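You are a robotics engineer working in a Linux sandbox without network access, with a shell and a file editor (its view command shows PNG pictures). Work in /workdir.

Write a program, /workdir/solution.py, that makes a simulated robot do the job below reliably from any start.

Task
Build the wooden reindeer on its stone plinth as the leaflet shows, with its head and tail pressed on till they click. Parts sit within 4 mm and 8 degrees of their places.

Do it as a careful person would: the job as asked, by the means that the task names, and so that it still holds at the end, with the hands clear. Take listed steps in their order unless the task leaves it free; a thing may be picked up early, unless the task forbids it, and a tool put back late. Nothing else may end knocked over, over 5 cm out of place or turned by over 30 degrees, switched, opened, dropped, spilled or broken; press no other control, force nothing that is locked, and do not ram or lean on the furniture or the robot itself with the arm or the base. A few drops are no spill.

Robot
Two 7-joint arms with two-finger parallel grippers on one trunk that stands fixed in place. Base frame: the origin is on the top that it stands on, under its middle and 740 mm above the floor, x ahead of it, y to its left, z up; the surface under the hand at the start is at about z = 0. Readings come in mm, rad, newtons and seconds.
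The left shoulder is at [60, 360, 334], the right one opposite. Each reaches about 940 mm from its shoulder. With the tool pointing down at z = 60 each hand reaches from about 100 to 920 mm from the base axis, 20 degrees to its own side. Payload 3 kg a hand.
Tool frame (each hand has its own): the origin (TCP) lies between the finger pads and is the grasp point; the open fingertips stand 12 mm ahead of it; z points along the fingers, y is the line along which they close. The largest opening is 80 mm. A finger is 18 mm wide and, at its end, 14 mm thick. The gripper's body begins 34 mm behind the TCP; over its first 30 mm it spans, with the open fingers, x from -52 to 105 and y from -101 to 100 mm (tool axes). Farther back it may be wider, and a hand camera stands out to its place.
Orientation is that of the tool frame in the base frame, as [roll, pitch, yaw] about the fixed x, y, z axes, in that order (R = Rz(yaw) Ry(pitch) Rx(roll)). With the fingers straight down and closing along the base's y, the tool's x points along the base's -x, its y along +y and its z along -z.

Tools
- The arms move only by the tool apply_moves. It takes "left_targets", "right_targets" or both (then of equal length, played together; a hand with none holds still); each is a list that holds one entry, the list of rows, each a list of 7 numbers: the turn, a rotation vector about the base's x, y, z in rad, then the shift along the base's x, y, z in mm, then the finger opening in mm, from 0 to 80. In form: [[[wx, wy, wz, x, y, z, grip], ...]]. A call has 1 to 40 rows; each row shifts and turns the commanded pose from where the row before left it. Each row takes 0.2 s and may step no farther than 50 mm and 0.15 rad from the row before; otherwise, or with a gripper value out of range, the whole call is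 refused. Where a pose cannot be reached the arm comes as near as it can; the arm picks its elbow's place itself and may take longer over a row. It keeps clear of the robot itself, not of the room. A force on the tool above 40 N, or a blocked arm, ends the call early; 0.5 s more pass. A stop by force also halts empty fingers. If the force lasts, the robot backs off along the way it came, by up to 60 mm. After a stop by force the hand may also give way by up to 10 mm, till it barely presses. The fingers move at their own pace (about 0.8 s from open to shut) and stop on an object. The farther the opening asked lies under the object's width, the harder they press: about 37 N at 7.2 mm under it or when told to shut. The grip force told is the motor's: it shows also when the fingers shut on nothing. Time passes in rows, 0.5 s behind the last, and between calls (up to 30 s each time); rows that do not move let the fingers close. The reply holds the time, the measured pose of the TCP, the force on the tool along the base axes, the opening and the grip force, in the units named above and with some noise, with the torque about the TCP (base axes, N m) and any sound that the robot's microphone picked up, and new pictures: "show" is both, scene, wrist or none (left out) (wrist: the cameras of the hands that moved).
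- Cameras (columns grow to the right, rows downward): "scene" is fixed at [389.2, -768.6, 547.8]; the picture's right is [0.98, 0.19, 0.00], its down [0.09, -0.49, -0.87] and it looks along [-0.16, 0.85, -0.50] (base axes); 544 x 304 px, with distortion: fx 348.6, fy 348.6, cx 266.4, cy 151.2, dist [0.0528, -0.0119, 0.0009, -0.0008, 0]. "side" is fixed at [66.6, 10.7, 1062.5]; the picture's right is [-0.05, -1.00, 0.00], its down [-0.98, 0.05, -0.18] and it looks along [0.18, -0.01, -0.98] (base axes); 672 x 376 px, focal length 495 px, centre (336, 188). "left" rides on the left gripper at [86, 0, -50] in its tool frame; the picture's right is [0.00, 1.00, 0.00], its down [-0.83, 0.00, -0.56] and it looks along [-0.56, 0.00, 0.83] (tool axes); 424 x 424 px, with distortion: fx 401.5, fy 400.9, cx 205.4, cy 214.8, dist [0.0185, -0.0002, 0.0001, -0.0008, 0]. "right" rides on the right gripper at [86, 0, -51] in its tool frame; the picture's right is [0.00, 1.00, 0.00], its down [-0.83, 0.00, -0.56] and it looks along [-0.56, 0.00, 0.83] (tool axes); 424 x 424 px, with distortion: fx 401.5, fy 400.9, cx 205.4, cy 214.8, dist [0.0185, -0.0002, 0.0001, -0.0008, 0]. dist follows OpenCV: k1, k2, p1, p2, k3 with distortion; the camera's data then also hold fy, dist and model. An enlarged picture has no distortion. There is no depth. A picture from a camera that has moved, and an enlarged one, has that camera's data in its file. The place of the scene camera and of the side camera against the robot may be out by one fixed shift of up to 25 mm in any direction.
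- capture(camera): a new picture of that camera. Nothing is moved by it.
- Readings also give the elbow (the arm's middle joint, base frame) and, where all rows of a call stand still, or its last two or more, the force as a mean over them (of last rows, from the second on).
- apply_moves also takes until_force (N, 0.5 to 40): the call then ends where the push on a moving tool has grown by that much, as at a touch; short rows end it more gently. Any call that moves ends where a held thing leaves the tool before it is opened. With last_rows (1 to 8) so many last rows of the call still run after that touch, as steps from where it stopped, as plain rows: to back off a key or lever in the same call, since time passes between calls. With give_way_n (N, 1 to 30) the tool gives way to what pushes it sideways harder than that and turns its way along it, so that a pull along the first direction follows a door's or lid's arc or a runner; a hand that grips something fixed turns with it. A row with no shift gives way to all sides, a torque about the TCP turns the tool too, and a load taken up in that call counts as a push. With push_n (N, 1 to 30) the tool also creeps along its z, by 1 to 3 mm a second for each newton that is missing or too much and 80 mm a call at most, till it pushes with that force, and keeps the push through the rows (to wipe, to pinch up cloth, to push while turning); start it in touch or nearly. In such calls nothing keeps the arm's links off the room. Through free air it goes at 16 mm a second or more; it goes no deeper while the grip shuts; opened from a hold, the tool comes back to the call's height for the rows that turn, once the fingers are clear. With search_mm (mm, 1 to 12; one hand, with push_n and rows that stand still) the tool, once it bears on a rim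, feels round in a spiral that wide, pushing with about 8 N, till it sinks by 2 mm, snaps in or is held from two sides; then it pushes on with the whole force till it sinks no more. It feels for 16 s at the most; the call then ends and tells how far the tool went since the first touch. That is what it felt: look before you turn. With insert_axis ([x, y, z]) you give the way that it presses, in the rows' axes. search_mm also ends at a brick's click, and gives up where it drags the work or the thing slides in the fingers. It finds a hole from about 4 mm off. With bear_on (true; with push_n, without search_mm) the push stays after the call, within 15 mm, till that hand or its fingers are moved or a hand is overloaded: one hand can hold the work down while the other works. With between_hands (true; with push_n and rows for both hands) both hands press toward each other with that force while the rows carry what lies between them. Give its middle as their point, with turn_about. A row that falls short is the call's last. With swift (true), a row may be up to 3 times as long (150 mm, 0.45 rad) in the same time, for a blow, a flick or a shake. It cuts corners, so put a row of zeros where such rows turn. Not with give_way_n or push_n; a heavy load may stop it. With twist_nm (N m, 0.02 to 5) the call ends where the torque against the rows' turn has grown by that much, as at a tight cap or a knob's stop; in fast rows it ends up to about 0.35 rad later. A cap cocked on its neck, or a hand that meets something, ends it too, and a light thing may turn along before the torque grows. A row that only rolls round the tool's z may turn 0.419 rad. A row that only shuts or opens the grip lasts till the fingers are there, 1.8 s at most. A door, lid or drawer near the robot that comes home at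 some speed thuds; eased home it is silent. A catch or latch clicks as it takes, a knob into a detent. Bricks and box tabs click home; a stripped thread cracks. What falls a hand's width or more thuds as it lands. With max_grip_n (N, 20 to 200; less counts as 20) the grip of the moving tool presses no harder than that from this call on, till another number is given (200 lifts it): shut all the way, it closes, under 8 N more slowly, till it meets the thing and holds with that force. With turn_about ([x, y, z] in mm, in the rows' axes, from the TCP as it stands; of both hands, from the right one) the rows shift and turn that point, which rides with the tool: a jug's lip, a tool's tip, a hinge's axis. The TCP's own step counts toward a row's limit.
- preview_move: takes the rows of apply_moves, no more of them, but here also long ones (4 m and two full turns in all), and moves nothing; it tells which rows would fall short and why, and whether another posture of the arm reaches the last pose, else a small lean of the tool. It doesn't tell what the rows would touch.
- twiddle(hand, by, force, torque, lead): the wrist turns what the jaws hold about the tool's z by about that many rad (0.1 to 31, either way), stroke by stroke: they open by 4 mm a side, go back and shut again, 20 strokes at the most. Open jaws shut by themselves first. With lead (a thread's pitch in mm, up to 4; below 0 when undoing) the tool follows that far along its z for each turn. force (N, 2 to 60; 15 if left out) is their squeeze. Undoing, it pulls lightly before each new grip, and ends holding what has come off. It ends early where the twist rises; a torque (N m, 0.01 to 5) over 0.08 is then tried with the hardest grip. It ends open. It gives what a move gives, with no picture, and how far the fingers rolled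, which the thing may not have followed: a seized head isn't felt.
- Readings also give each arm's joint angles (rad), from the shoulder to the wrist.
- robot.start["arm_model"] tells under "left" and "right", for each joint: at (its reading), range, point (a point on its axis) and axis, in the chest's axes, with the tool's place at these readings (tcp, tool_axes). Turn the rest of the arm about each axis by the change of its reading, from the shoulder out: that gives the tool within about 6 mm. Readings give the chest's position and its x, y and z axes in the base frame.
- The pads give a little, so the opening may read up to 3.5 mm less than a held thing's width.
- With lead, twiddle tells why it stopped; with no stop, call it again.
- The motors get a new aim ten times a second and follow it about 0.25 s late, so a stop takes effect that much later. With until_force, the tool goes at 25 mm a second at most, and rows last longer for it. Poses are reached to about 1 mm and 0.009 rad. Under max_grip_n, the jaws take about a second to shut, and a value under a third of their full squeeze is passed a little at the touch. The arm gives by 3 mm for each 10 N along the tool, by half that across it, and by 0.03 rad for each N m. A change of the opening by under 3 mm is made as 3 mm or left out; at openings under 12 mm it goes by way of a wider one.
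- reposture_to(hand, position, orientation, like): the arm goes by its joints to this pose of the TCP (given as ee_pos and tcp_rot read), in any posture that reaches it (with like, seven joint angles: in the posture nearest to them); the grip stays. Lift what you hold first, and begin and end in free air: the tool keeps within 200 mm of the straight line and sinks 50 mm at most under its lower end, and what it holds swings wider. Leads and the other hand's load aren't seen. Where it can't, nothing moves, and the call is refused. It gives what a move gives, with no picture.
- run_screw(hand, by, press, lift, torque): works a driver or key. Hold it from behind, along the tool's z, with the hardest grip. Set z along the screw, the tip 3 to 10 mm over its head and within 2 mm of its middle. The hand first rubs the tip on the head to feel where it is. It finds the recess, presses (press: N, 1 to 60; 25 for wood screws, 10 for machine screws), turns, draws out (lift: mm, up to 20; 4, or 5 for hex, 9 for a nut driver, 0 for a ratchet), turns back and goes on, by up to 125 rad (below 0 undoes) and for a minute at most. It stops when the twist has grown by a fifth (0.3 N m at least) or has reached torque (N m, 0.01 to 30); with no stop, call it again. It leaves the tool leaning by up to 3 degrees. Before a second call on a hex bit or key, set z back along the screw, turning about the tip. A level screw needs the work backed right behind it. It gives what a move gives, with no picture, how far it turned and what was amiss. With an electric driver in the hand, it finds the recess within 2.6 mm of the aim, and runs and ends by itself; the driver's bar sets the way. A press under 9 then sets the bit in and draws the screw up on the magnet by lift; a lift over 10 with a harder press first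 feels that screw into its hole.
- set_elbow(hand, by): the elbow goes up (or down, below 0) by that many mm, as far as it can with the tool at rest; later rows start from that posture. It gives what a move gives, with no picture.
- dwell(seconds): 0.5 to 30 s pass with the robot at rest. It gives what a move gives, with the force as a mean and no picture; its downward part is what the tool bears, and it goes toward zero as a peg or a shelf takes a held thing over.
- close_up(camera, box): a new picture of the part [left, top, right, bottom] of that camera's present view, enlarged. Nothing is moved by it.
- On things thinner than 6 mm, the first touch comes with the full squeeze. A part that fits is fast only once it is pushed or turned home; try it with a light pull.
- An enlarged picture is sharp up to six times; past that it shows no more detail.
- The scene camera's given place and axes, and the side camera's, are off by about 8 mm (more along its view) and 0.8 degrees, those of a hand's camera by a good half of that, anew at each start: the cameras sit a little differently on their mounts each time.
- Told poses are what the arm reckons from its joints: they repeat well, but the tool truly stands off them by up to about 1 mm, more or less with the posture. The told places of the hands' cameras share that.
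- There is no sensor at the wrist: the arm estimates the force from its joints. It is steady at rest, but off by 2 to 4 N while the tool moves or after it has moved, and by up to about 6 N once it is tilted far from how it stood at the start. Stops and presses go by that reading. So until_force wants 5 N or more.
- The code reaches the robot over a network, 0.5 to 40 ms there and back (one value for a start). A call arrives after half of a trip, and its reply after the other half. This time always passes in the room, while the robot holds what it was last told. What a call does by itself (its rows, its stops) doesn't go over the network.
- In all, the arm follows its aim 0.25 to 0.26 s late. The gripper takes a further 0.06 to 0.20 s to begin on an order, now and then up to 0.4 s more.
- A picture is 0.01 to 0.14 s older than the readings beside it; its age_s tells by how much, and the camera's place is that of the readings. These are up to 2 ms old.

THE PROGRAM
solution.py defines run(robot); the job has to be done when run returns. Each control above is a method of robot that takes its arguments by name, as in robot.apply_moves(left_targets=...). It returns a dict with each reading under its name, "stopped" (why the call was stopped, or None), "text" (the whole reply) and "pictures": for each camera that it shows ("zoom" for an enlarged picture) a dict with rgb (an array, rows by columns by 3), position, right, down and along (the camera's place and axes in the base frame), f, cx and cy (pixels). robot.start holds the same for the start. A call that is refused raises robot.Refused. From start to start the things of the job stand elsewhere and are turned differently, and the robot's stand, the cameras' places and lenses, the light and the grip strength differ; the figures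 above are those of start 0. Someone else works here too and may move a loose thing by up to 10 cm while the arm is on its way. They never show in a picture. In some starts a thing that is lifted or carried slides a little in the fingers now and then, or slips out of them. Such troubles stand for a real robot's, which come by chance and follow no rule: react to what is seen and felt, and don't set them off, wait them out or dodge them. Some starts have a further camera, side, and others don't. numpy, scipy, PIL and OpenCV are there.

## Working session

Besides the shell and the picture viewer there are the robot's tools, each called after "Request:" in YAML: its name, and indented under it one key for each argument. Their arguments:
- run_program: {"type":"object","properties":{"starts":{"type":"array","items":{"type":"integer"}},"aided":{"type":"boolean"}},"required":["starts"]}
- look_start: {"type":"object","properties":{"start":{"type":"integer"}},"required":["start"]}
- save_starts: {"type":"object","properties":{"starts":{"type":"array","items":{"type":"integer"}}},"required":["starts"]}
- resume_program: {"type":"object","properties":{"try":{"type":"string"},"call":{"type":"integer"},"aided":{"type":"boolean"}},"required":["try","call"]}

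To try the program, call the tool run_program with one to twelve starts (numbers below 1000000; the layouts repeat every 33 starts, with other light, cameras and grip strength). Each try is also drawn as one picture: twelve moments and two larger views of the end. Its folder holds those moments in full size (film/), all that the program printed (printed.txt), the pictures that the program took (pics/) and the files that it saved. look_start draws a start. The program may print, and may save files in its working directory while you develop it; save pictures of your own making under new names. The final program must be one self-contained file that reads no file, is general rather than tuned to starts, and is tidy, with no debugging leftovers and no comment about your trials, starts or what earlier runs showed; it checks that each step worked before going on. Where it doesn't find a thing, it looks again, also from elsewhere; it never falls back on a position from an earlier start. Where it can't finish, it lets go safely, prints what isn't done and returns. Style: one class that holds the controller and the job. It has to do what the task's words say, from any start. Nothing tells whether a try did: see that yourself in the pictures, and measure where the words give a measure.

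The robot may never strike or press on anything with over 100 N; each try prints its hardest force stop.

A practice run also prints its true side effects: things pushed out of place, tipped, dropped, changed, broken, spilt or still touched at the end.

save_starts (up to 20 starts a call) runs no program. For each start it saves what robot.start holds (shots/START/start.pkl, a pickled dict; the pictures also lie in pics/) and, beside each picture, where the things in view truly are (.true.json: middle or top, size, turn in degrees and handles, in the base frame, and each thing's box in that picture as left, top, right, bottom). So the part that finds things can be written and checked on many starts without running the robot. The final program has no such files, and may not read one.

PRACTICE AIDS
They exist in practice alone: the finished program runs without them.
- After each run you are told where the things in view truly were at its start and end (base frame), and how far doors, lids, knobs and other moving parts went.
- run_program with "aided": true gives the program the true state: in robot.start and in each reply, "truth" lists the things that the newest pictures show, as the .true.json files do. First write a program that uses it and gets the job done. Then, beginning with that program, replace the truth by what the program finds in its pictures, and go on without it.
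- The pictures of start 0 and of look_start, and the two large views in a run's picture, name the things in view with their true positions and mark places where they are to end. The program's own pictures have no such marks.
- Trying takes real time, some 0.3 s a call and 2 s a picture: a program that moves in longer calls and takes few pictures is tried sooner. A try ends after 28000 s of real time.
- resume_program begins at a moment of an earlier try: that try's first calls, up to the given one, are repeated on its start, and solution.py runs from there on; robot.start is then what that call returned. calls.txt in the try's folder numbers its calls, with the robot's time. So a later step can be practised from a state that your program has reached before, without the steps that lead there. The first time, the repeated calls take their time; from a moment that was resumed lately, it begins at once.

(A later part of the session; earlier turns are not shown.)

```bash
cd /workdir; cat dev/b2_find.py
```

```text
# ---------------------------------------------------------------- finding things

def make_thing(kind, pose, slack=LOOSE):
    model = MODELS[kind]
    return Record(kind=kind, model=model, pose=pose, pivot=model.centre, slack_axes=np.eye(3), slack=slack)


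def fitted(views, thing, widths, joined=(), others=()):
    """A copy of a thing fitted to views, with its match from 0 to 1 and fitted copies of the joined things."""
    thing, views = copy.copy(thing), [copy.copy(view) for view in views]
    thing.joined = [copy.copy(other) for other in joined]
    fit(views, [thing], widths, thing.joined)
    thing.match = agreement(views, thing, [*thing.joined, *others])
    return thing


def best_fit(views, starts, joined):
    """The best fit of a thing from several starts (the likeliest first), to views brought in line with joined things."""
    views, joined = [copy.copy(view) for view in views], [copy.copy(other) for other in joined]
    for view in views:
        view.blinds = view.blinds + [(starts[0].model, starts[0].pose, 2.0)]
    fit(views, [], (3, 2, 1.2, 0.7), joined)
    for view in views:
        view.blinds.pop()
    tries = [fitted(views, start, (2.5, 1.4, 0.7), others=joined) for start in starts]
    best = max(tries, key=lambda thing: thing.match + 0.03 * (thing is tries[0]))
    return fitted(views, best, (0.9, 0.6, 0.4), joined)


def moved(thing, twist):
    """A copy of a thing, turned about its pivot and shifted, along its slack axes."""
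    thing = copy.copy(thing)
    thing.pose = nudged(thing.pose, np.kron(np.eye(2), thing.slack_axes) @ twist, carry(thing.pose, thing.pivot))
    return thing


def on_seat(kind, seat):
    """The ways in which a part may sit on a seat: home, leaning a little, or partway in."""
    thing = make_thing(kind, seat, SEATED)
    thing.pivot, thing.slack_axes = np.zeros(3), seat[:3, :3]
    leans = [(0.07 * x, 0.07 * y, 0, 0, 0, 0) for x, y in ((0, 0), (-1, 0), (1, 0), (0, -1), (0, 1))]
    return [moved(thing, twist) for twist in leans + [(0, 0, 0, 0, 0, z) for z in range(3, PARTS[kind].depth + 3, 3)]]


def shows(view, point, border=20):
    pixel = project(view, point)
    return bool(((pixel > border) & (pixel < np.array(view.rgb.shape[1::-1]) - border)).all())


def middle(thing):
    return carry(thing.pose, thing.model.centre)


def lowest(thing):
    return carry(thing.pose, thing.model.corners)[:, 2].min()


def fallen(thing):
    """A part as it is expected after it has been let go: on the table below."""
    return make_thing(thing.kind, shifted(thing.pose, min(0, BOARD_TOP / 2 - lowest(thing)) * Z))


def refined(views, thing):
    """A found part's pose fitted finely; one that lies about is taken to rest on the surface next below it."""
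    thing = fitted(views, make_thing(thing.kind, thing.pose), (1.5, 1, 0.6, 0.4))
    drop = min(lowest(thing) - np.array([*FLOORS, PLINTH_TOP]), key=lambda height: abs(height - 1))
    if abs(drop) < 4 and angle(thing.pose[:3, 2], Z) > 10:
        thing = fitted(views, make_thing(thing.kind, shifted(thing.pose, -drop * Z), RESTING), (1.5, 1, 0.6, 0.4))
    return thing.pose


def without(things, thing):
    return [other for other in things if other is not thing]


def grid(centre, half, cell, height):
    """A level square of cells; its columns run along x and its rows along y."""
    count = np.round(2 * np.broadcast_to(half, 2) / cell).astype(int)
    return Record(low=np.array(centre[:2]) - cell * (count - 1) / 2, size=tuple(count.tolist()), cell=cell, height=height)


def cast(view, points, plan):
    """The cells of a grid that points cover in a view."""
    eye = view.pose[:3, 3]
    scale = (eye[2] - plan.height) / np.maximum(eye[2] - points[..., 2:], 10)
    return (eye[:2] + (points[..., :2] - eye[:2]) * scale - plan.low) / plan.cell


def fill(image, cells, value=1):
    cv2.fillConvexPoly(image, cv2.convexHull((cells * 8).astype(np.int32)), value, shift=3)


def flatten(view, plan):
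    """A view laid flat on a grid: the logarithms of its colours, and which cells it shows."""
    lens = np.array([[view.f, 0, view.centre[0]], [0, view.f, view.centre[1]], [0, 0, 1]])
    eye = view.pose[:3, 3]
    warp = lens @ view.pose[:3, :3].T @ np.array([plan.cell * X, plan.cell * Y, np.r_[plan.low, plan.height] - eye]).T
    clear = np.ones(view.rgb.shape[:2], np.uint8)
    for model, pose, _ in view.blinds:
        for piece in model.solids:
            points = carry(pose, piece.points)
            if ((points - eye) @ view.pose[:3, 2]).min() > 5:
                fill(clear, project(view, points), 0)
    blur = max(0.6, 0.5 * plan.cell * view.f * abs(view.pose[2, 2]) / (eye[2] - plan.height))
    logs = np.log(cv2.GaussianBlur(view.rgb.astype(np.float32), (0, 0), blur) + 4)
    flags = cv2.WARP_INVERSE_MAP | cv2.INTER_LINEAR
    return (cv2.warpPerspective(logs, warp, plan.size, flags=flags, borderMode=cv2.BORDER_REPLICATE),
            cv2.warpPerspective(cv2.erode(clear, np.ones((13, 13))), warp, plan.size, flags=flags) > 0)


def tint(logs):
    """Red over green, and green over blue."""
    return logs[..., :2] - logs[..., 1:]


def ramp(value, low, high):
    return np.clip((value - low) / (high - low), 0, 1).astype(np.float32)


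def table_tint(views):
    """The tint that one camera gives the table, whose green fills most of its views."""
    flat = [flatten(view, grid((330, 0), (280, 600), 5, 0)) for view in views]
    tints = np.vstack([tint(logs)[seen] for logs, seen in flat])
    blush = tints @ BLUSH
    return np.median(tints[blush < np.percentile(blush, 12) + 0.04], 0)


def usual(image, span):
    """The median of an image's values (0 to 2.5) round each cell."""
    return cv2.medianBlur(np.clip(image * 100, 0, 255).astype(np.uint8), int(span / 2) * 2 + 1) / 100


def tone_map(logs, tone, table, cell):
    """How much each cell looks like a material, from 0 to 1, judged against the table's tint and the cells nearby."""
    colour = tint(logs) - table
    warmth, blush = colour.sum(2), colour @ BLUSH
    green = ramp(blush, 0.085, 0.045)
    if tone == "stone":
        return (1 - green) * ramp(warmth, 0.45, 0.12)
    if tone == "board":
        return (1 - green) * ramp(warmth, -0.05, 0.15)
    if tone == "open":
        return np.maximum(green, ramp(warmth, 0.12, 0.2))
    if tone == "table":
        return green
    if tone == "red":
        return ramp(blush, 0.32, 0.48)
    warmer = warmth - np.clip(usual(warmth + 0.27 * green, 110 / cell), 0.17, 0.45)
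    if tone == "wood":
        return ramp(warmer, 0.05, 0.17) * ramp(blush, 0.48, 0.32)
    blue = logs[..., 2] - 3.05
    return ramp(blue - usual(blue, 44 / cell), 0.04, 0.26) * ramp(warmer, 0.05, -0.05) * ramp(blush, 0.02, 0.07)


def pattern(inside, free, cell):
    """A template that gives the mean inside a silhouette less the mean round it; free cells don't count."""
    reach = 2 * int(round(max(4 / cell, 2))) + 1
    ring = (cv2.dilate(inside, cv2.getStructuringElement(cv2.MORPH_ELLIPSE, (reach, reach))) > inside) & ~free
    return (inside / max(inside.sum(), 1) - ring / max(ring.sum(), 1)).astype(np.float32)


def mosaic(views, plan, tone, tints):
    """The mean of a material's map over views (a half where none shows a cell), its highest value, and what is shown."""
    flat = [flatten(view, plan) for view in views]
    maps = np.array([tone_map(logs, tone, tints[view.hand], plan.cell) * seen for view, (logs, seen) in zip(views, flat)])
    count = sum(seen for _, seen in flat)
    return ((maps.sum(0) + 0.05) / (count + 0.1)).astype(np.float32), maps.max(0), count > 0


def find_slab(image, plan, kind, yaws=range(0, 180, 3)):
    """The best place of a thing's footprint in a mosaic: its score and pose. That place is wiped out."""
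    model, best = MODELS[kind], (-2, None)
    count = int(np.linalg.norm(model.corners[:, :2], axis=1).max() / plan.cell) + 6
    for yaw in yaws:
        inside = np.zeros((2 * count + 1,) * 2, np.uint8)
        fill(inside, (model.corners @ turn(Z, yaw).T)[:, :2] / plan.cell + count)
        scores = cv2.filter2D(image, -1, pattern(inside, inside > 0, plan.cell), borderType=cv2.BORDER_REPLICATE)
        _, score, _, cell = cv2.minMaxLoc(scores)
        if score > best[0]:
            best = score, frame([*(plan.low + np.array(cell) * plan.cell), plan.height], turn(Z, yaw))
    fill(image, (carry(best[1], model.corners)[:, :2] - plan.low) / plan.cell, 0.3)
    return best


def find_plinth(views, tints):
    """The plinth, as the best of a few stone-coloured patches, or None."""
    plan = grid((370, 0), (380, 700), 4, PLINTH_TOP)
    image, found = mosaic(views, plan, "stone", tints)[0], []
    for _ in range(4):
        score, pose = find_slab(image, plan, "plinth")
        thing = make_thing("plinth", pose, LOOSE)
        rated = [fitted([view], thing, (6, 4, 2.5, 1.5, 1)).match for view in views if shows(view, middle(thing))]
        found.append((score + max(rated, default=0), thing))
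    score, thing = max(found, key=lambda pair: pair[0])
    return thing if score > 0.9 else None


def find_room(views, tints):
    """Where the table's free top ends ahead, to the left and to the right, and the pose of the leaflet."""
    plan = grid((400, 0), (500, 900), 4, 0)
    green = cv2.morphologyEx((mosaic(views, plan, "table", tints)[1] > 0.5).astype(np.uint8), cv2.MORPH_OPEN, np.ones((5, 5)))
    xs, ys = (plan.low[k] + plan.cell * np.flatnonzero(green.sum(k) > 12) for k in (0, 1))
    closed = 1 - mosaic(views, plan, "open", tints)[1]
    rows, columns = np.indices(closed.shape) * plan.cell + plan.low[::-1, None, None]
    closed[(columns < 300) | (columns > xs[-1]) | (rows > ys[-1]) | (rows < ys[0])] = 0.45
    return Record(far=xs[-1], left=ys[-1], right=ys[0], sheet=find_slab(closed, plan, "sheet", range(-6, 7, 2))[1])


def resting(model, rests):
    """The poses in which a part stands, sticks or lies on the plane z = 0, with its middle over the origin."""
    poses = []
    for down, sunk, yaws in rests:
        for axes in turn(Z, np.array(yaws)) @ swing(down, -Z):
            poses.append(frame([*-(axes @ model.centre)[:2], -(model.corners @ axes[2]).min() - sunk], axes))
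    return np.array(poses)


def hunt(views, kind, centre, reach, tints, floors, rests):
    """Poses near a place in which a part's silhouette fits the colours of views, best first, with their scores."""
    model, tone = MODELS[kind], PARTS[kind].tone
    cell = float(np.clip(model.radius / 30, 0.8, 1.8))
    poses = np.vstack([frame([*centre[:2], floor]) @ resting(model, rests) for floor in floors])
    height = carry(poses, model.centre)[:, 2].mean()
    pieces = [(s.tone == tone, carry(poses, s.points)) for s in model.solids if not s.paint]
    steps, total, weight = int(reach / cell), 0, 0
    for view in views:
        eye = view.pose[:3, 3]
        half = model.radius * 1.3 * np.linalg.norm(eye - [*centre[:2], height]) / (eye[2] - height) + 10
        small = grid(centre, half, cell, height)
        large = grid(centre, (small.size[0] / 2 + steps) * cell, cell, height)
        logs, seen = flatten(view, large)
        share = cv2.resize(seen.astype(np.float32), (5, 5), interpolation=cv2.INTER_AREA)[1:4, 1:4].mean()
        if share < 0.6:
            continue
        image = np.where(seen, tone_map(logs, tone, tints[view.hand], cell), np.float32(0.3))
        cells, scores = [(main, cast(view, points, small)) for main, points in pieces], []
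        for k in range(len(poses)):
            labels = np.zeros(small.size, np.uint8)
            for main, points in sorted(cells, key=lambda piece: piece[0]):
                fill(labels, points[k], 1 + main)
            scores.append(cv2.matchTemplate(image, pattern(labels >> 1, labels > 0, cell), cv2.TM_CCORR))
        total, weight = total + share ** 3 * np.array(scores), weight + share ** 3
    if not weight:
        return []
    scores = total.reshape(len(poses), -1) / weight
    shifts = (np.array(np.unravel_index(scores.argmax(1), total.shape[1:]))[::-1].T - steps) * cell
    poses = frame(np.c_[shifts, np.zeros(len(poses))]) @ poses
    return [(scores[k].max(), poses[k]) for k in np.argsort(-scores.max(1))]


def spots(views, tone, tints, height):
    """Places where views show a patch of a material's colour and of a part's size, largest first."""
    found = []
    for view in views:
        plan = grid(unproject(view, view.centre, height), 360, 1.5, height)
        logs, seen = flatten(view, plan)
        mask = (tone_map(logs, tone, tints[view.hand], plan.cell) > 0.55) & seen
        _, _, stats, centres = cv2.connectedComponentsWithStats(mask.astype(np.uint8))
        found += [(area, plan.low + centre * plan.cell) for area, centre in zip(stats[1:, 4] * plan.cell ** 2, centres[1:])
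                  if 90 < area < 12000]
    places = []
    for _, place in sorted(found, key=lambda spot: -spot[0]):
        if all(np.linalg.norm(place - other) > 24 for other in places):
            places.append(place)
    return places


def agreement(views, thing, others=()):
    """How well a thing's contour lies on edges in those views that show it, from 0 to 1."""
    lines = [outline(view, thing.model, thing.pose, [(o.model, o.pose, -0.2) for o in others]) for view in views]
    lengths = np.array([line.weights.sum() for line in lines])
    return float(lengths @ [match(view, line) for view, line in zip(views, lines)] / (lengths.sum() + 15))


def identify(views, kind, centre, reach, tints, others, tries, floors, rests=None):
    """The part of a kind that fits views best near a place, with a score from 0 to 1; or None."""
    tried, best = [], None
    for score, pose in hunt(views, kind, centre, reach, tints, floors, rests or PARTS[kind].rests):
        if len(tried) == tries or score < 0.22:
            break
        thing = make_thing(kind, pose)
        if any(apart(thing, other) < 0.2 * thing.model.radius for other in tried):
            continue
        tried.append(thing)
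        thing = fitted([view for view in views if shows(view, middle(thing), 0)], thing, (2.5, 1.5, 0.9, 0.6), others=others)
        thing.score = 0.7 * thing.match + 0.3 * score
        if best is None or thing.score > best.score:
            best = thing
    return best


def apart(a, b):
    """How far two poses of a part differ, in mm at the part's worst corner, given its symmetries."""
    corners = a.model.corners[::8]
    return np.linalg.norm(carry(a.pose @ PARTS[a.kind].twins, corners) - carry(b.pose, corners), axis=2).max(1).min()


def overlap(a, b):
    """Whether two things fill much the same place; a thing that only lies on the plinth doesn't."""
    skin = -2 if "plinth" in (a.kind, b.kind) else 2
    return any((distance(carry(p.pose, p.model.skin)[:, None], 0.0, boxes_of(q)) < skin).mean() > 0.3 for p, q in ((a, b), (b, a)))


# ---------------------------------------------------------------- grasps

@functools.lru_cache(None)
def grasps(kind):
    """Ways to hold a part: tool poses in its frame by direction and by offset of the pads, their widths and costs."""
    own = boxes_of(make_thing(kind, np.eye(4)))
    offsets = np.array([(x, 0, z) for z in (0, 2, -2.5, -4.8, -6.5, -8.2) for x in (0, -3, 3, -6, 6)], float)
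    poses, widths, costs = [], [], []
    for point, axis, width, play, cost in PARTS[kind].holds:
        axes = (swing(Y, axis) @ turn(Y, ROUND)[:, None] @ turn(Z, [0, 180])).reshape(-1, 3, 3)
        tools = frame(point, axes)[:, None] @ frame(offsets - 3 * Z)
        flat = tools.reshape(-1, 4, 4)
        room = np.minimum.reduce([palm_room(flat, own) - 4, finger_room(flat, width + 2, own)]
                                 + [finger_room(backed(flat, back), width + 10, own) - 1 for back in (0, 8, 16, 26)])
        poses.append(tools)
        widths += [width] * len(tools)
        costs.append(np.where(room.reshape(len(tools), -1) > 0, cost + (offsets ** 2).sum(1) / play ** 2, np.inf))
    return np.vstack(poses), np.array(widths), np.vstack(costs)


def crowding(tools, widths, obstacles, margin, rise):
    """The cost of grasps for lack of room, on the way in and as the hand rises. The fingers open by a margin a side."""
    costs = np.full(len(tools), np.inf)
    free = finger_room(tools, widths + 2 * margin, obstacles, 1) > 0.9
    tools, widths = tools[free], widths[free]
    fingers = np.minimum.reduce([finger_room(backed(tools, back), widths + 2 * margin, obstacles, 5) for back in (0, 12, 28)]
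                                + [finger_room(shifted(tools, up * Z), widths, obstacles, 5) for up in (0, rise / 6)])
    palm = np.minimum.reduce([palm_room(backed(tools, APPROACH), obstacles, 20)]
                             + [palm_room(shifted(tools, up * Z), obstacles, 20) for up in {0, rise / 3, rise}])
    costs[free] = np.where((fingers > 0.9) & (palm > 2.5), 0.5 * (1 - fingers / 5) ** 2 + 1.5 * (1 - palm / 20) ** 3, np.inf)
    return costs


def grasp_costs(kind, poses, obstacles, margin, slant):
    """The cost of each grasp on a part at each of these poses, by direction, offset and pose.

    A tool that slants by that many degrees costs 1.
    """
    holds, widths, own = grasps(kind)
    costs = np.full(own.shape + (len(poses),), np.inf)
    tools = poses @ holds[:, None, 0]
    slants = angle(tools[..., :3, 2], -Z)
    way, pose = np.nonzero((slants < 92) & np.isfinite(own).any(1)[:, None])
    hopeful = palm_room(tools[way, pose], obstacles, 0) > -8
    k, offset = np.nonzero(np.isfinite(own[way]) & hopeful[:, None])
    way, pose = way[k], pose[k]
    costs[way, offset, pose] = (slants[way, pose] / slant) ** 2 + crowding(
        poses[pose] @ holds[way, offset], widths[way], obstacles, margin, LIFT + 10)
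    return costs


def pinches(thing, axes):
    """Places where a tool with these axes could pinch a part just as it lies: tool poses, widths and costs.

    A pinch is good where the pads meet the part on opposite spots, and its surface there is square to them.
    """
    centre, cell = frame(middle(thing), axes), 1.5
    back = inverse(thing.pose) @ centre
    corners = carry(inverse(back), thing.model.corners)
    xs, zs = (np.arange(corners[:, k].min() - 9, corners[:, k].max() + 9, cell) for k in (0, 2))
    cells = np.stack(np.broadcast_arrays(xs[:, None], 0, zs), -1)
    enter, leave = chords(thing.model, carry(back, cells.reshape(-1, 3)), back[:3, 1])
    sides = np.where(enter < leave, [-enter, leave], -99).max(2).reshape(2, len(xs), len(zs))
    heart, core, pad, rim = (maximum_filter(sides, (1, size, size)) for size in (7, 11, 13, 15))
    widths, way_in = pad.sum(0), np.maximum.accumulate(rim, axis=2)
    costs = ((widths - maximum_filter(sides.sum(0), 11)) / 3) ** 2 + ((way_in - core).max(0) / 1.1) ** 2 \
        + np.minimum((pad - heart).max(0) / 2, 1.5) + (cells ** 2).sum(2) / 25 ** 2
    good = (widths > 3) & (widths < 73) & (costs < 7) & (np.arange(len(xs)) % 2 == 0)[:, None]
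    tools = centre @ frame(cells[good] + np.outer((pad[1] - pad[0])[good] / 2, Y) - 3 * Z)
    return tools, widths[good], np.where(palm_room(tools, boxes_of(thing), 3) > 2, costs[good], np.inf)


def layings(kind, holds):
    """For each hold on a part and each slant of the tool: how high over the table to let go, and the cost.

    That is low where the part has hardly any way to fall, and comes to rest on a handy side.
    """
    part, downs = PARTS[kind], turn(Y, -SLANTS) @ Z
    hand = np.maximum((finger_points(0) @ downs.T).max(0) + 1, (PALM_BALLS[:, :3] @ downs.T + PALM_BALLS[:, 3:]).max(0) + 4)
    depth = (carry(inverse(holds), MODELS[kind].corners) @ downs.T).max(1)
    sides = np.array(part.lays) @ part.twins[:, :3, :3]
    tilts = angle((downs @ holds[:, :3, :3].transpose(0, 2, 1))[:, :, None, None], sides).min(2)
    rest = ((tilts / 22) ** 2 + 4 * np.arange(len(part.lays))).min(2)
    return np.maximum(depth, hand), np.minimum(rest, 12) + (np.maximum(0, hand - depth) / 5) ** 2 + (SLANTS / 50) ** 2


def downward(yaws, slants):
    """The axes of a downward tool with a level closing axis, by yaw and slant."""
    return turn(Z, yaws)[:, None] @ turn(Y, 180 + np.array(slants))


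def pegged(thing):
    """Whether a part stands with its pegs in a board."""
    return angle(thing.pose[:3, 2], Z) < 10 and lowest(thing) < BOARD_TOP - 5 < thing.pose[2, 3]


def course(tools, rises):
    """For each grasp, the tool's poses: drawn back, at the part, and risen with it."""
    return np.stack([backed(tools, APPROACH), tools, shifted(tools, np.outer(rises, Z))], 1)


def upright_twin(thing):
    """A round part's pose, spun about its axis so that its y is level."""
    axis = thing.pose[:3, 2]
    if len(PARTS[thing.kind].twins) < len(SPUN) or angle(axis * np.sign(axis[2]), Z) < 3:
        return thing.pose
    level = unit(np.cross(Z, axis))
    return frame(thing.pose[:3, 3], np.column_stack([np.cross(level, axis), level, axis]))
```

```bash
cd /workdir; cat dev/dbg.py dev/cases.py dev/replay.py dev/sab.py dev/env.sh
```

```text
import time as _time, pickle as _pickle, sys as _sys, traceback as _tb
np.set_printoptions(suppress=True, precision=2, linewidth=200)
_OUT = []
_DIR = '.'
def _p(*a):
    _OUT.append(' '.join(str(x) for x in a))
class Logged:
    def __init__(s, robot):
        s.r = robot; s.start = robot.start; s.Refused = robot.Refused; s.log = [('start', {}, robot.start)]
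    def __getattr__(s, name):
        f = getattr(s.r, name)
        def call(**k):
            try: rep = f(**k)
            except s.Refused as e:
                s.log.append((name, k, str(e))); _p('     REFUSED', name, str(e)[:200]); raise
            s.log.append((name, k, rep))
            if rep.get('stopped') and 'as much as was asked' not in rep['stopped']: _p('     STOP', len(s.log) - 1, name, rep['stopped'][:300])
            if name == 'preview_move' and 'short' in rep['text']: _p('     PREVIEW', rep['text'][:300])
            extra = [x for x in rep if x not in ('stopped', 'text', 'time_s', 'pictures', 'truth') and not x.startswith(('left', 'right', 'chest', 'stopped in', 'head pan', 'stops so'))]
            if name in ('apply_moves', 'reposture_to', 'dwell') and extra: _p('     NOTE', len(s.log) - 1, [(x, rep[x]) for x in extra])
            return rep
        return call
def _pose(p):
    return '%s yaw %.1f tilt %.1f' % (p[:3, 3].round(1), np.degrees(np.arctan2(p[1, 0], p[0, 0])), angle(p[:3, 2], Z))
def _draw(views, things, name):
    ims = []
    views = [copy.copy(v) for v in views]; things = [copy.copy(t) for t in things]
    if views and len(things) > 1: fit(views, [], (3, 2, 1.2, .7), [copy.copy(t) for t in things])
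    for view in views:
        im = np.ascontiguousarray(view.rgb[..., ::-1])
        for t in things:
            for u in outline(view, t.model, t.pose, [(o.model, o.pose, -.2) for o in things if o is not t]).pixels:
                cv2.circle(im, tuple(np.round(u * 16).astype(int)), 5, (255, 255, 0), -1, cv2.LINE_AA, 4)
        ims.append(im)
    if ims: cv2.imwrite(_DIR + '/' + name + '.jpg', np.hstack(ims))
_LAST = {}
def _keep(name):
    f = globals()[name]
    def g(*a, **k):
        _LAST[name] = f(*a, **k); return _LAST[name]
    globals()[name] = g
for _n in ('identify', 'best_fit', 'fitted'): _keep(_n)
def _wrap(name, after):
    f = getattr(ReindeerBuilder, name, None)
    if f is None: return
    def g(self, *a, **k):
        t0 = _time.process_time(); n0 = len(self._views)
        r = f(self, *a, **k)
        text = after(self, r, self._views[n0:], *a, **k)
        if text is not None: _p('%d %s:' % (len(self.robot.log) - 1, name), text, '(%.0fs)' % (_time.process_time() - t0) if _time.process_time() - t0 > 3 else '')
        return r
    setattr(ReindeerBuilder, name, g)
ReindeerBuilder._views = []
_wrap('snap', lambda s, r, v, *a, **k: s._views.append(r))
_wrap('calibrate', lambda s, r, v, p: '%s %s agree %s mounts %s' % (r, _pose(p.pose), np.array([agreement([w], p) for w in v]), [twist_between(np.eye(4), m) * [57.3, 57.3, 57.3, 1, 1, 1] for m in s.mounts.values()]))
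_loose = lambda s, r, v, *a, **k: '%s boards %s\n' % (_pose(s.built[0].pose), [_pose(b.pose) for b in s.boards]) + '\n'.join('      %s %s tilt %.0f sc %.2f' % (t.kind, middle(t).round(), angle(t.pose[:3, 2], Z), getattr(t, 'score', 0)) for t in s.loose)
_wrap('survey', _loose); _wrap('search', _loose)
def _insp(s, r, v, t, *a):
    _draw(v[-2:], [t], 'd%03d_inspect_%s' % (len(s.robot.log) - 1, t.kind))
    return '%s %s %s mid %s %s agree [%.2f]' % (r, v[0].hand if v else '', t.kind, middle(t).round(1), _pose(t.pose), getattr(_LAST.get('identify'), 'score', 0))
_wrap('inspect', _insp)
_wrap('best_plan', lambda s, r, v, t, *a, **k: 'None' if r is None else '%s%s cost %.1f w %s hold %s slant %.0f %.0f goal %s q %s %s' % ('' if r.final else 'DETOUR ', r.hand, r.cost, r.width, r.hold[:3, 3].round(1), angle((r.start @ r.hold)[:3, 2], -Z), angle((r.goal @ r.hold)[:3, 2], -Z), _pose(r.goal), r.pick_joints[1], r.place_joints[1]))
_wrap('pinch_plan', lambda s, r, v, t: 'None' if r is None else '%s cost %.1f w %.1f hold %s axis %s slant %.0f down %s' % (r.hand, r.cost, r.width, r.hold[:3, 3].round(1), r.hold[:3, 1].round(2), angle(r.lift, Z), -t.pose[2, :3]))
def _pick(s, r, v, t, plan):
    if not r: _draw(v, [t], 'd%03d_pick_%s' % (len(s.robot.log) - 1, t.kind))
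    return '%s gap %s force %s shift %s agree %s' % (r, s.gap(plan.hand), s.force(plan.hand), twist_between(plan.start, t.pose, t.model.centre)[3:], '[%.2f]' % _LAST['fitted'].match)
_wrap('pick', _pick)
def _meas(s, r, v, hand, views, slack, least):
    t = s.held(hand); _draw(views, [t] + s.built, 'd%03d_measure_%s' % (len(s.robot.log) - 1, t.kind))
    plan = s._plan; g = s.goal_of(t.kind, plan); tip = carry(inverse(plan.twin), np.mean(PARTS[t.kind].tips, 0))
    d = twist_between(plan.hold, inverse(s.load[hand].grip)) * [57.3, 57.3, 57.3, 1, 1, 1]
    return '%s agree [%.2f] n %d inhand %s off %s base %s' % (bool(r), _LAST['best_fit'].match, len(views), d.round(1), (twist_between(g, t.pose, tip) * [57.3, 57.3, 57.3, 1, 1, 1]).round(1), (twist_between(np.eye(4), s.offset, g[:3, 3]) * [57.3, 57.3, 57.3, 1, 1, 1]).round(1))
_wrap('measure', _meas)
def _off(s, hand):
    t = s.held(hand); plan = s._plan; tip = carry(inverse(plan.twin), np.mean(PARTS[t.kind].tips, 0))
    return (twist_between(s.goal_of(t.kind, plan), t.pose, tip) * [57.3, 57.3, 57.3, 1, 1, 1]).round(1)
_wrap('align', lambda s, r, v, hand, plan, h: 'h %s off %s' % (h, _off(s, hand)) if h < 2 else None)
_wrap('lower', lambda s, r, v, hand, *a: '%s %s F %s gap %s off %s' % (r, np.round(a, 1), s.force(hand), s.gap(hand), _off(s, hand) if s.load[hand] and getattr(s._plan, 'final', 0) and s.load[hand].thing.kind == ORDER[len(s.built) - 1] else '') if a[0] > 2 else None)
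_wrap('watch', lambda s, r, v, hand, plan, *e: None if r else 'FAILED')
_wrap('look', lambda s, r, v, *a, **k: None if r else 'FAILED')
_wrap('route', lambda s, r, v, hand, q, o, w, n: None if w[1] else 'LOW %s %s' % (hand, 'FAILED' if r is None else len(r)))
_wrap('travel', lambda s, r, v, hand, q, *a: None if r else 'FAILED %s %s' % (hand, q))
_wrap('park', lambda s, r, v, hand: None if r else 'FAILED ' + hand)
def _ss(s, r, v, cam):
    if not r: _draw(v, s.built, 'd%03d_moved' % (len(s.robot.log) - 1))
    return None if r else 'FALSE %s' % _pose(s.built[0].pose)
_wrap('stands_still', _ss)
_wrap('press', lambda s, r, v, hand, l: 'clicked %s %s' % (s.clicked, _off(s, hand) if s.load[hand] else ''))
_wrap('blocker', lambda s, r, v, *a: str(r and r.kind))
_wrap('thumb', lambda s, r, v, *a: 'THUMB')
_wrap('drag', lambda s, r, v, *a: 'DRAG')
_wrap('touch', lambda s, r, v, *a: '%s %s' % (r, _pose(s.tool(r)) if r else ''))
_wrap('put_away', lambda s, r, v, *a: 'PUT AWAY')
_wrap('lay_down', lambda s, r, v, *a: 'laid at %s' % middle(s.loose[-1]).round())
_wrap('carry_over', lambda s, r, v, *a: None if r else 'FAILED')
_wrap('line_up', lambda s, r, v, *a: None if r else 'FAILED')
_wrap('slide_home', lambda s, r, v, *a: None if r else 'FAILED')
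def _seen(s, r, v, kind, seat):
    _draw(v, s.built + ([r] if r else []), 'd%03d_seat_%s' % (len(s.robot.log) - 1, kind))
    return '%s agree [%.2f] n %d off %s' % ('NONE' if r is None else 'seen', _LAST['best_fit'].match, len(v), (twist_between(seat, _LAST['best_fit'].pose) * [57.3, 57.3, 57.3, 1, 1, 1]).round(1))
_wrap('seen_on_seat', _seen)
_pk = ReindeerBuilder.pick
def _pick2(self, thing, plan):
    self._plan = plan; return _pk(self, thing, plan)
ReindeerBuilder.pick = _pick2
def _fp(s, r, v, kind):
    if not r: return '%s FALSE' % kind
    t = s.built[-1]
    par = next(b for b in s.built if b.kind == PARTS[kind].parent)
    return 'DONE %s mid %s rel %s t=%.0f\n' % (kind, middle(t).round(1), _pose(inverse(par.pose) @ t.pose), s.state['time_s'])
_wrap('fit_part', _fp)
SABOTAGE = 0.0
_rp = ReindeerBuilder.reposture
def _rp2(self, hand, joints, pose=None):
    if SABOTAGE and self.load[hand] and self.holding(hand) and self.load[hand].thing.kind not in self.__dict__.setdefault('_dropped', []) \
            and _RNG.random() < SABOTAGE:
        self._dropped.append(self.load[hand].thing.kind)
        _rp(self, hand, self.joints(hand) + _RNG.random() * (joints - self.joints(hand)))
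        if self.holding(hand):
            _p('     SABOTAGE', self.load[hand].thing.kind, middle(self.held(hand)).round())
            self.jaws(hand, self.gap(hand) + 8); self.robot.dwell(seconds=1.0); self.jaws(hand, 0)
        self.state = dict(self.state, stopped='the held thing left the tool')
        return False
    return _rp(self, hand, joints, pose)
ReindeerBuilder.reposture = _rp2
def run(robot):
    global _RNG
    _RNG = np.random.default_rng(int(robot.start['pictures']['left']['rgb'].sum()))
    robot = Logged(robot); t0 = _time.time()
    try:
        b = ReindeerBuilder(robot)
        try: b.build()
        finally: b.withdraw()
    except Exception:
        _p(_tb.format_exc()[-1500:]); print('ENDED BY', _tb.format_exc()[-200:])
    finally:
        _p('real %.0f cpu %.0f' % (_time.time() - t0, _time.process_time()))
        open(_DIR + '/trace.txt', 'w').write('\n'.join(_OUT))
        if _DIR == '.': _pickle.dump(robot.log, open('log.pkl', 'wb'))
import sys,pickle,glob,time; sys.path.insert(0,'/workdir'); sys.path.insert(0,'/workdir/dev')
from data import *
def view_of(v):
    p=v['told']; w=make_view(dict(rgb=v['rgb'],right=p[:3,0],down=p[:3,1],along=p[:3,2],position=p[:3,3],f=v['f'],cx=v['centre'][0],cy=v['centre'][1]),v['hand'])
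    w.pose=v['pose']; w.blinds=v['blinds']; return w
def cases(name,pat='*'):
    for f in sorted(glob.glob('/tmp/cases_%s.pkl'%pat)):
        for c in pickle.load(open(f,'rb')):
            if c['name']==name and c['views']!=[]:
                c=Record(**c); c.views=[view_of(v) for v in c.views or ()]; yield c

def builder(c):
    b=ReindeerBuilder.__new__(ReindeerBuilder); b.__dict__.update(c.world); b.random=np.random.default_rng(0); b.robot=Record(log=[]); return b
"""Replays a run's log through its own solution and dumps the fitting cases."""
import sys,pickle,importlib.util,copy,os
d='/workdir/runs/'+sys.argv[1]
spec=importlib.util.spec_from_file_location('sol',d+'/solution.py'); S=importlib.util.module_from_spec(spec); sys.modules['sol']=S; spec.loader.exec_module(S)
log=pickle.load(open(d+'/log.pkl','rb'))
class Ref(Exception): pass
class Fake:
    Refused=Ref
    def __init__(s): s.start=log[0][2]; s.i=0
    def __getattr__(s,name):
        def call(**k):
            s.i+=1; n,kk,rep=log[s.i]
            assert n==name,(s.i,n,name)
            if isinstance(rep,str): raise Ref(rep)
            return rep
        return call
os.makedirs('/tmp/rp',exist_ok=True); S._DIR='/tmp/rp'
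cases=[]; B=S.ReindeerBuilder
def slim(v): return dict(rgb=v.rgb,told=v.told,pose=v.pose,f=v.f,centre=v.centre,hand=v.hand,blinds=list(v.blinds))
def th(t): return copy.copy(t)
def wrap(name,before,after):
    f=getattr(B,name)
    def g(self,*a,**k):
        n0=len(self._views); c=before(self,*a,**k); r=f(self,*a,**k)
        c.update(after(self,r,self._views[n0:])); c.update(name=name,call=fake.i,tints=self.tints,run=sys.argv[1]); cases.append(c); return r
    setattr(B,name,g)
snap=B.snap
def snap2(self,*a,**k):
    v=snap(self,*a,**k); v.first=v.pose; return v
B.snap=snap2
def fresh(v): return dict(slim(v),pose=v.first)
wrap('measure',lambda s,hand,views,slack,*a:dict(views=[fresh(v) for v in views],thing=th(s.held(hand)),built=[th(b) for b in s.built],hand=hand,tool=s.tool(hand),slack=slack),lambda s,r,v:dict(result=r))
wrap('seen_on_seat',lambda s,kind,seat:dict(kind=kind,seat=seat,built=[th(b) for b in s.built]),lambda s,r,v:dict(result=r is not None,views=[fresh(w) for w in v]))
wrap('inspect',lambda s,t,*a:dict(boards=[th(b) for b in s.boards],thing=th(t),others=[th(b) for b in s.built+s.loose if b is not t]),lambda s,r,v:dict(result=r,views=[fresh(w) for w in v[:2]]))
wrap('reach_for',lambda s,t,plan:dict(boards=[th(b) for b in s.boards],hold=plan.hold,width=plan.width,margin=plan.margin,thing=S.make_thing(t.kind,plan.start),others=[th(b) for b in s.built+s.loose if b is not t]),lambda s,r,v:dict(result=r,views=[fresh(w) for w in v[:1]]))
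def world(s): return dict(state={k:v for k,v in s.state.items() if k!='pictures'},arms=s.arms,load={h:copy.copy(l) for h,l in s.load.items()},built=[th(b) for b in s.built],loose=[th(b) for b in s.loose],boards=s.boards,bounds=s.bounds,sheet=s.sheet,mounts=s.mounts,misses=list(s.misses),aim=dict(s.aim),told_mount=s.told_mount,opening=dict(s.opening),decoys=list(s.decoys))
wrap('travel',lambda s,hand,q,*a:dict(world=world(s),hand=hand,goal=q,views=None),lambda s,r,v:dict(result=r))
wrap('best_plan',lambda s,t:dict(world=world(s),index=[o is t for o in s.loose].index(True),views=None),lambda s,r,v:dict(result=r))
fake=Fake(); S.run(fake)
print(sys.argv[1],len(cases),fake.i,len(log)-1,S._OUT[-2][-200:])
pickle.dump(cases,open('/tmp/cases_%s.pkl'%sys.argv[1],'wb'))
SABOTAGE = 0.5
_press = ReindeerBuilder.press
def _press2(self, hand, length):
    if self.load[hand] and _RNG.random() < 0.6:
        return _p('     SABOTAGE no press')
    return _press(self, hand, length)
ReindeerBuilder.press = _press2
export OMP_NUM_THREADS=1 OPENBLAS_NUM_THREADS=1 PYTHONPATH=/workdir/dev:$PYTHONPATH
```

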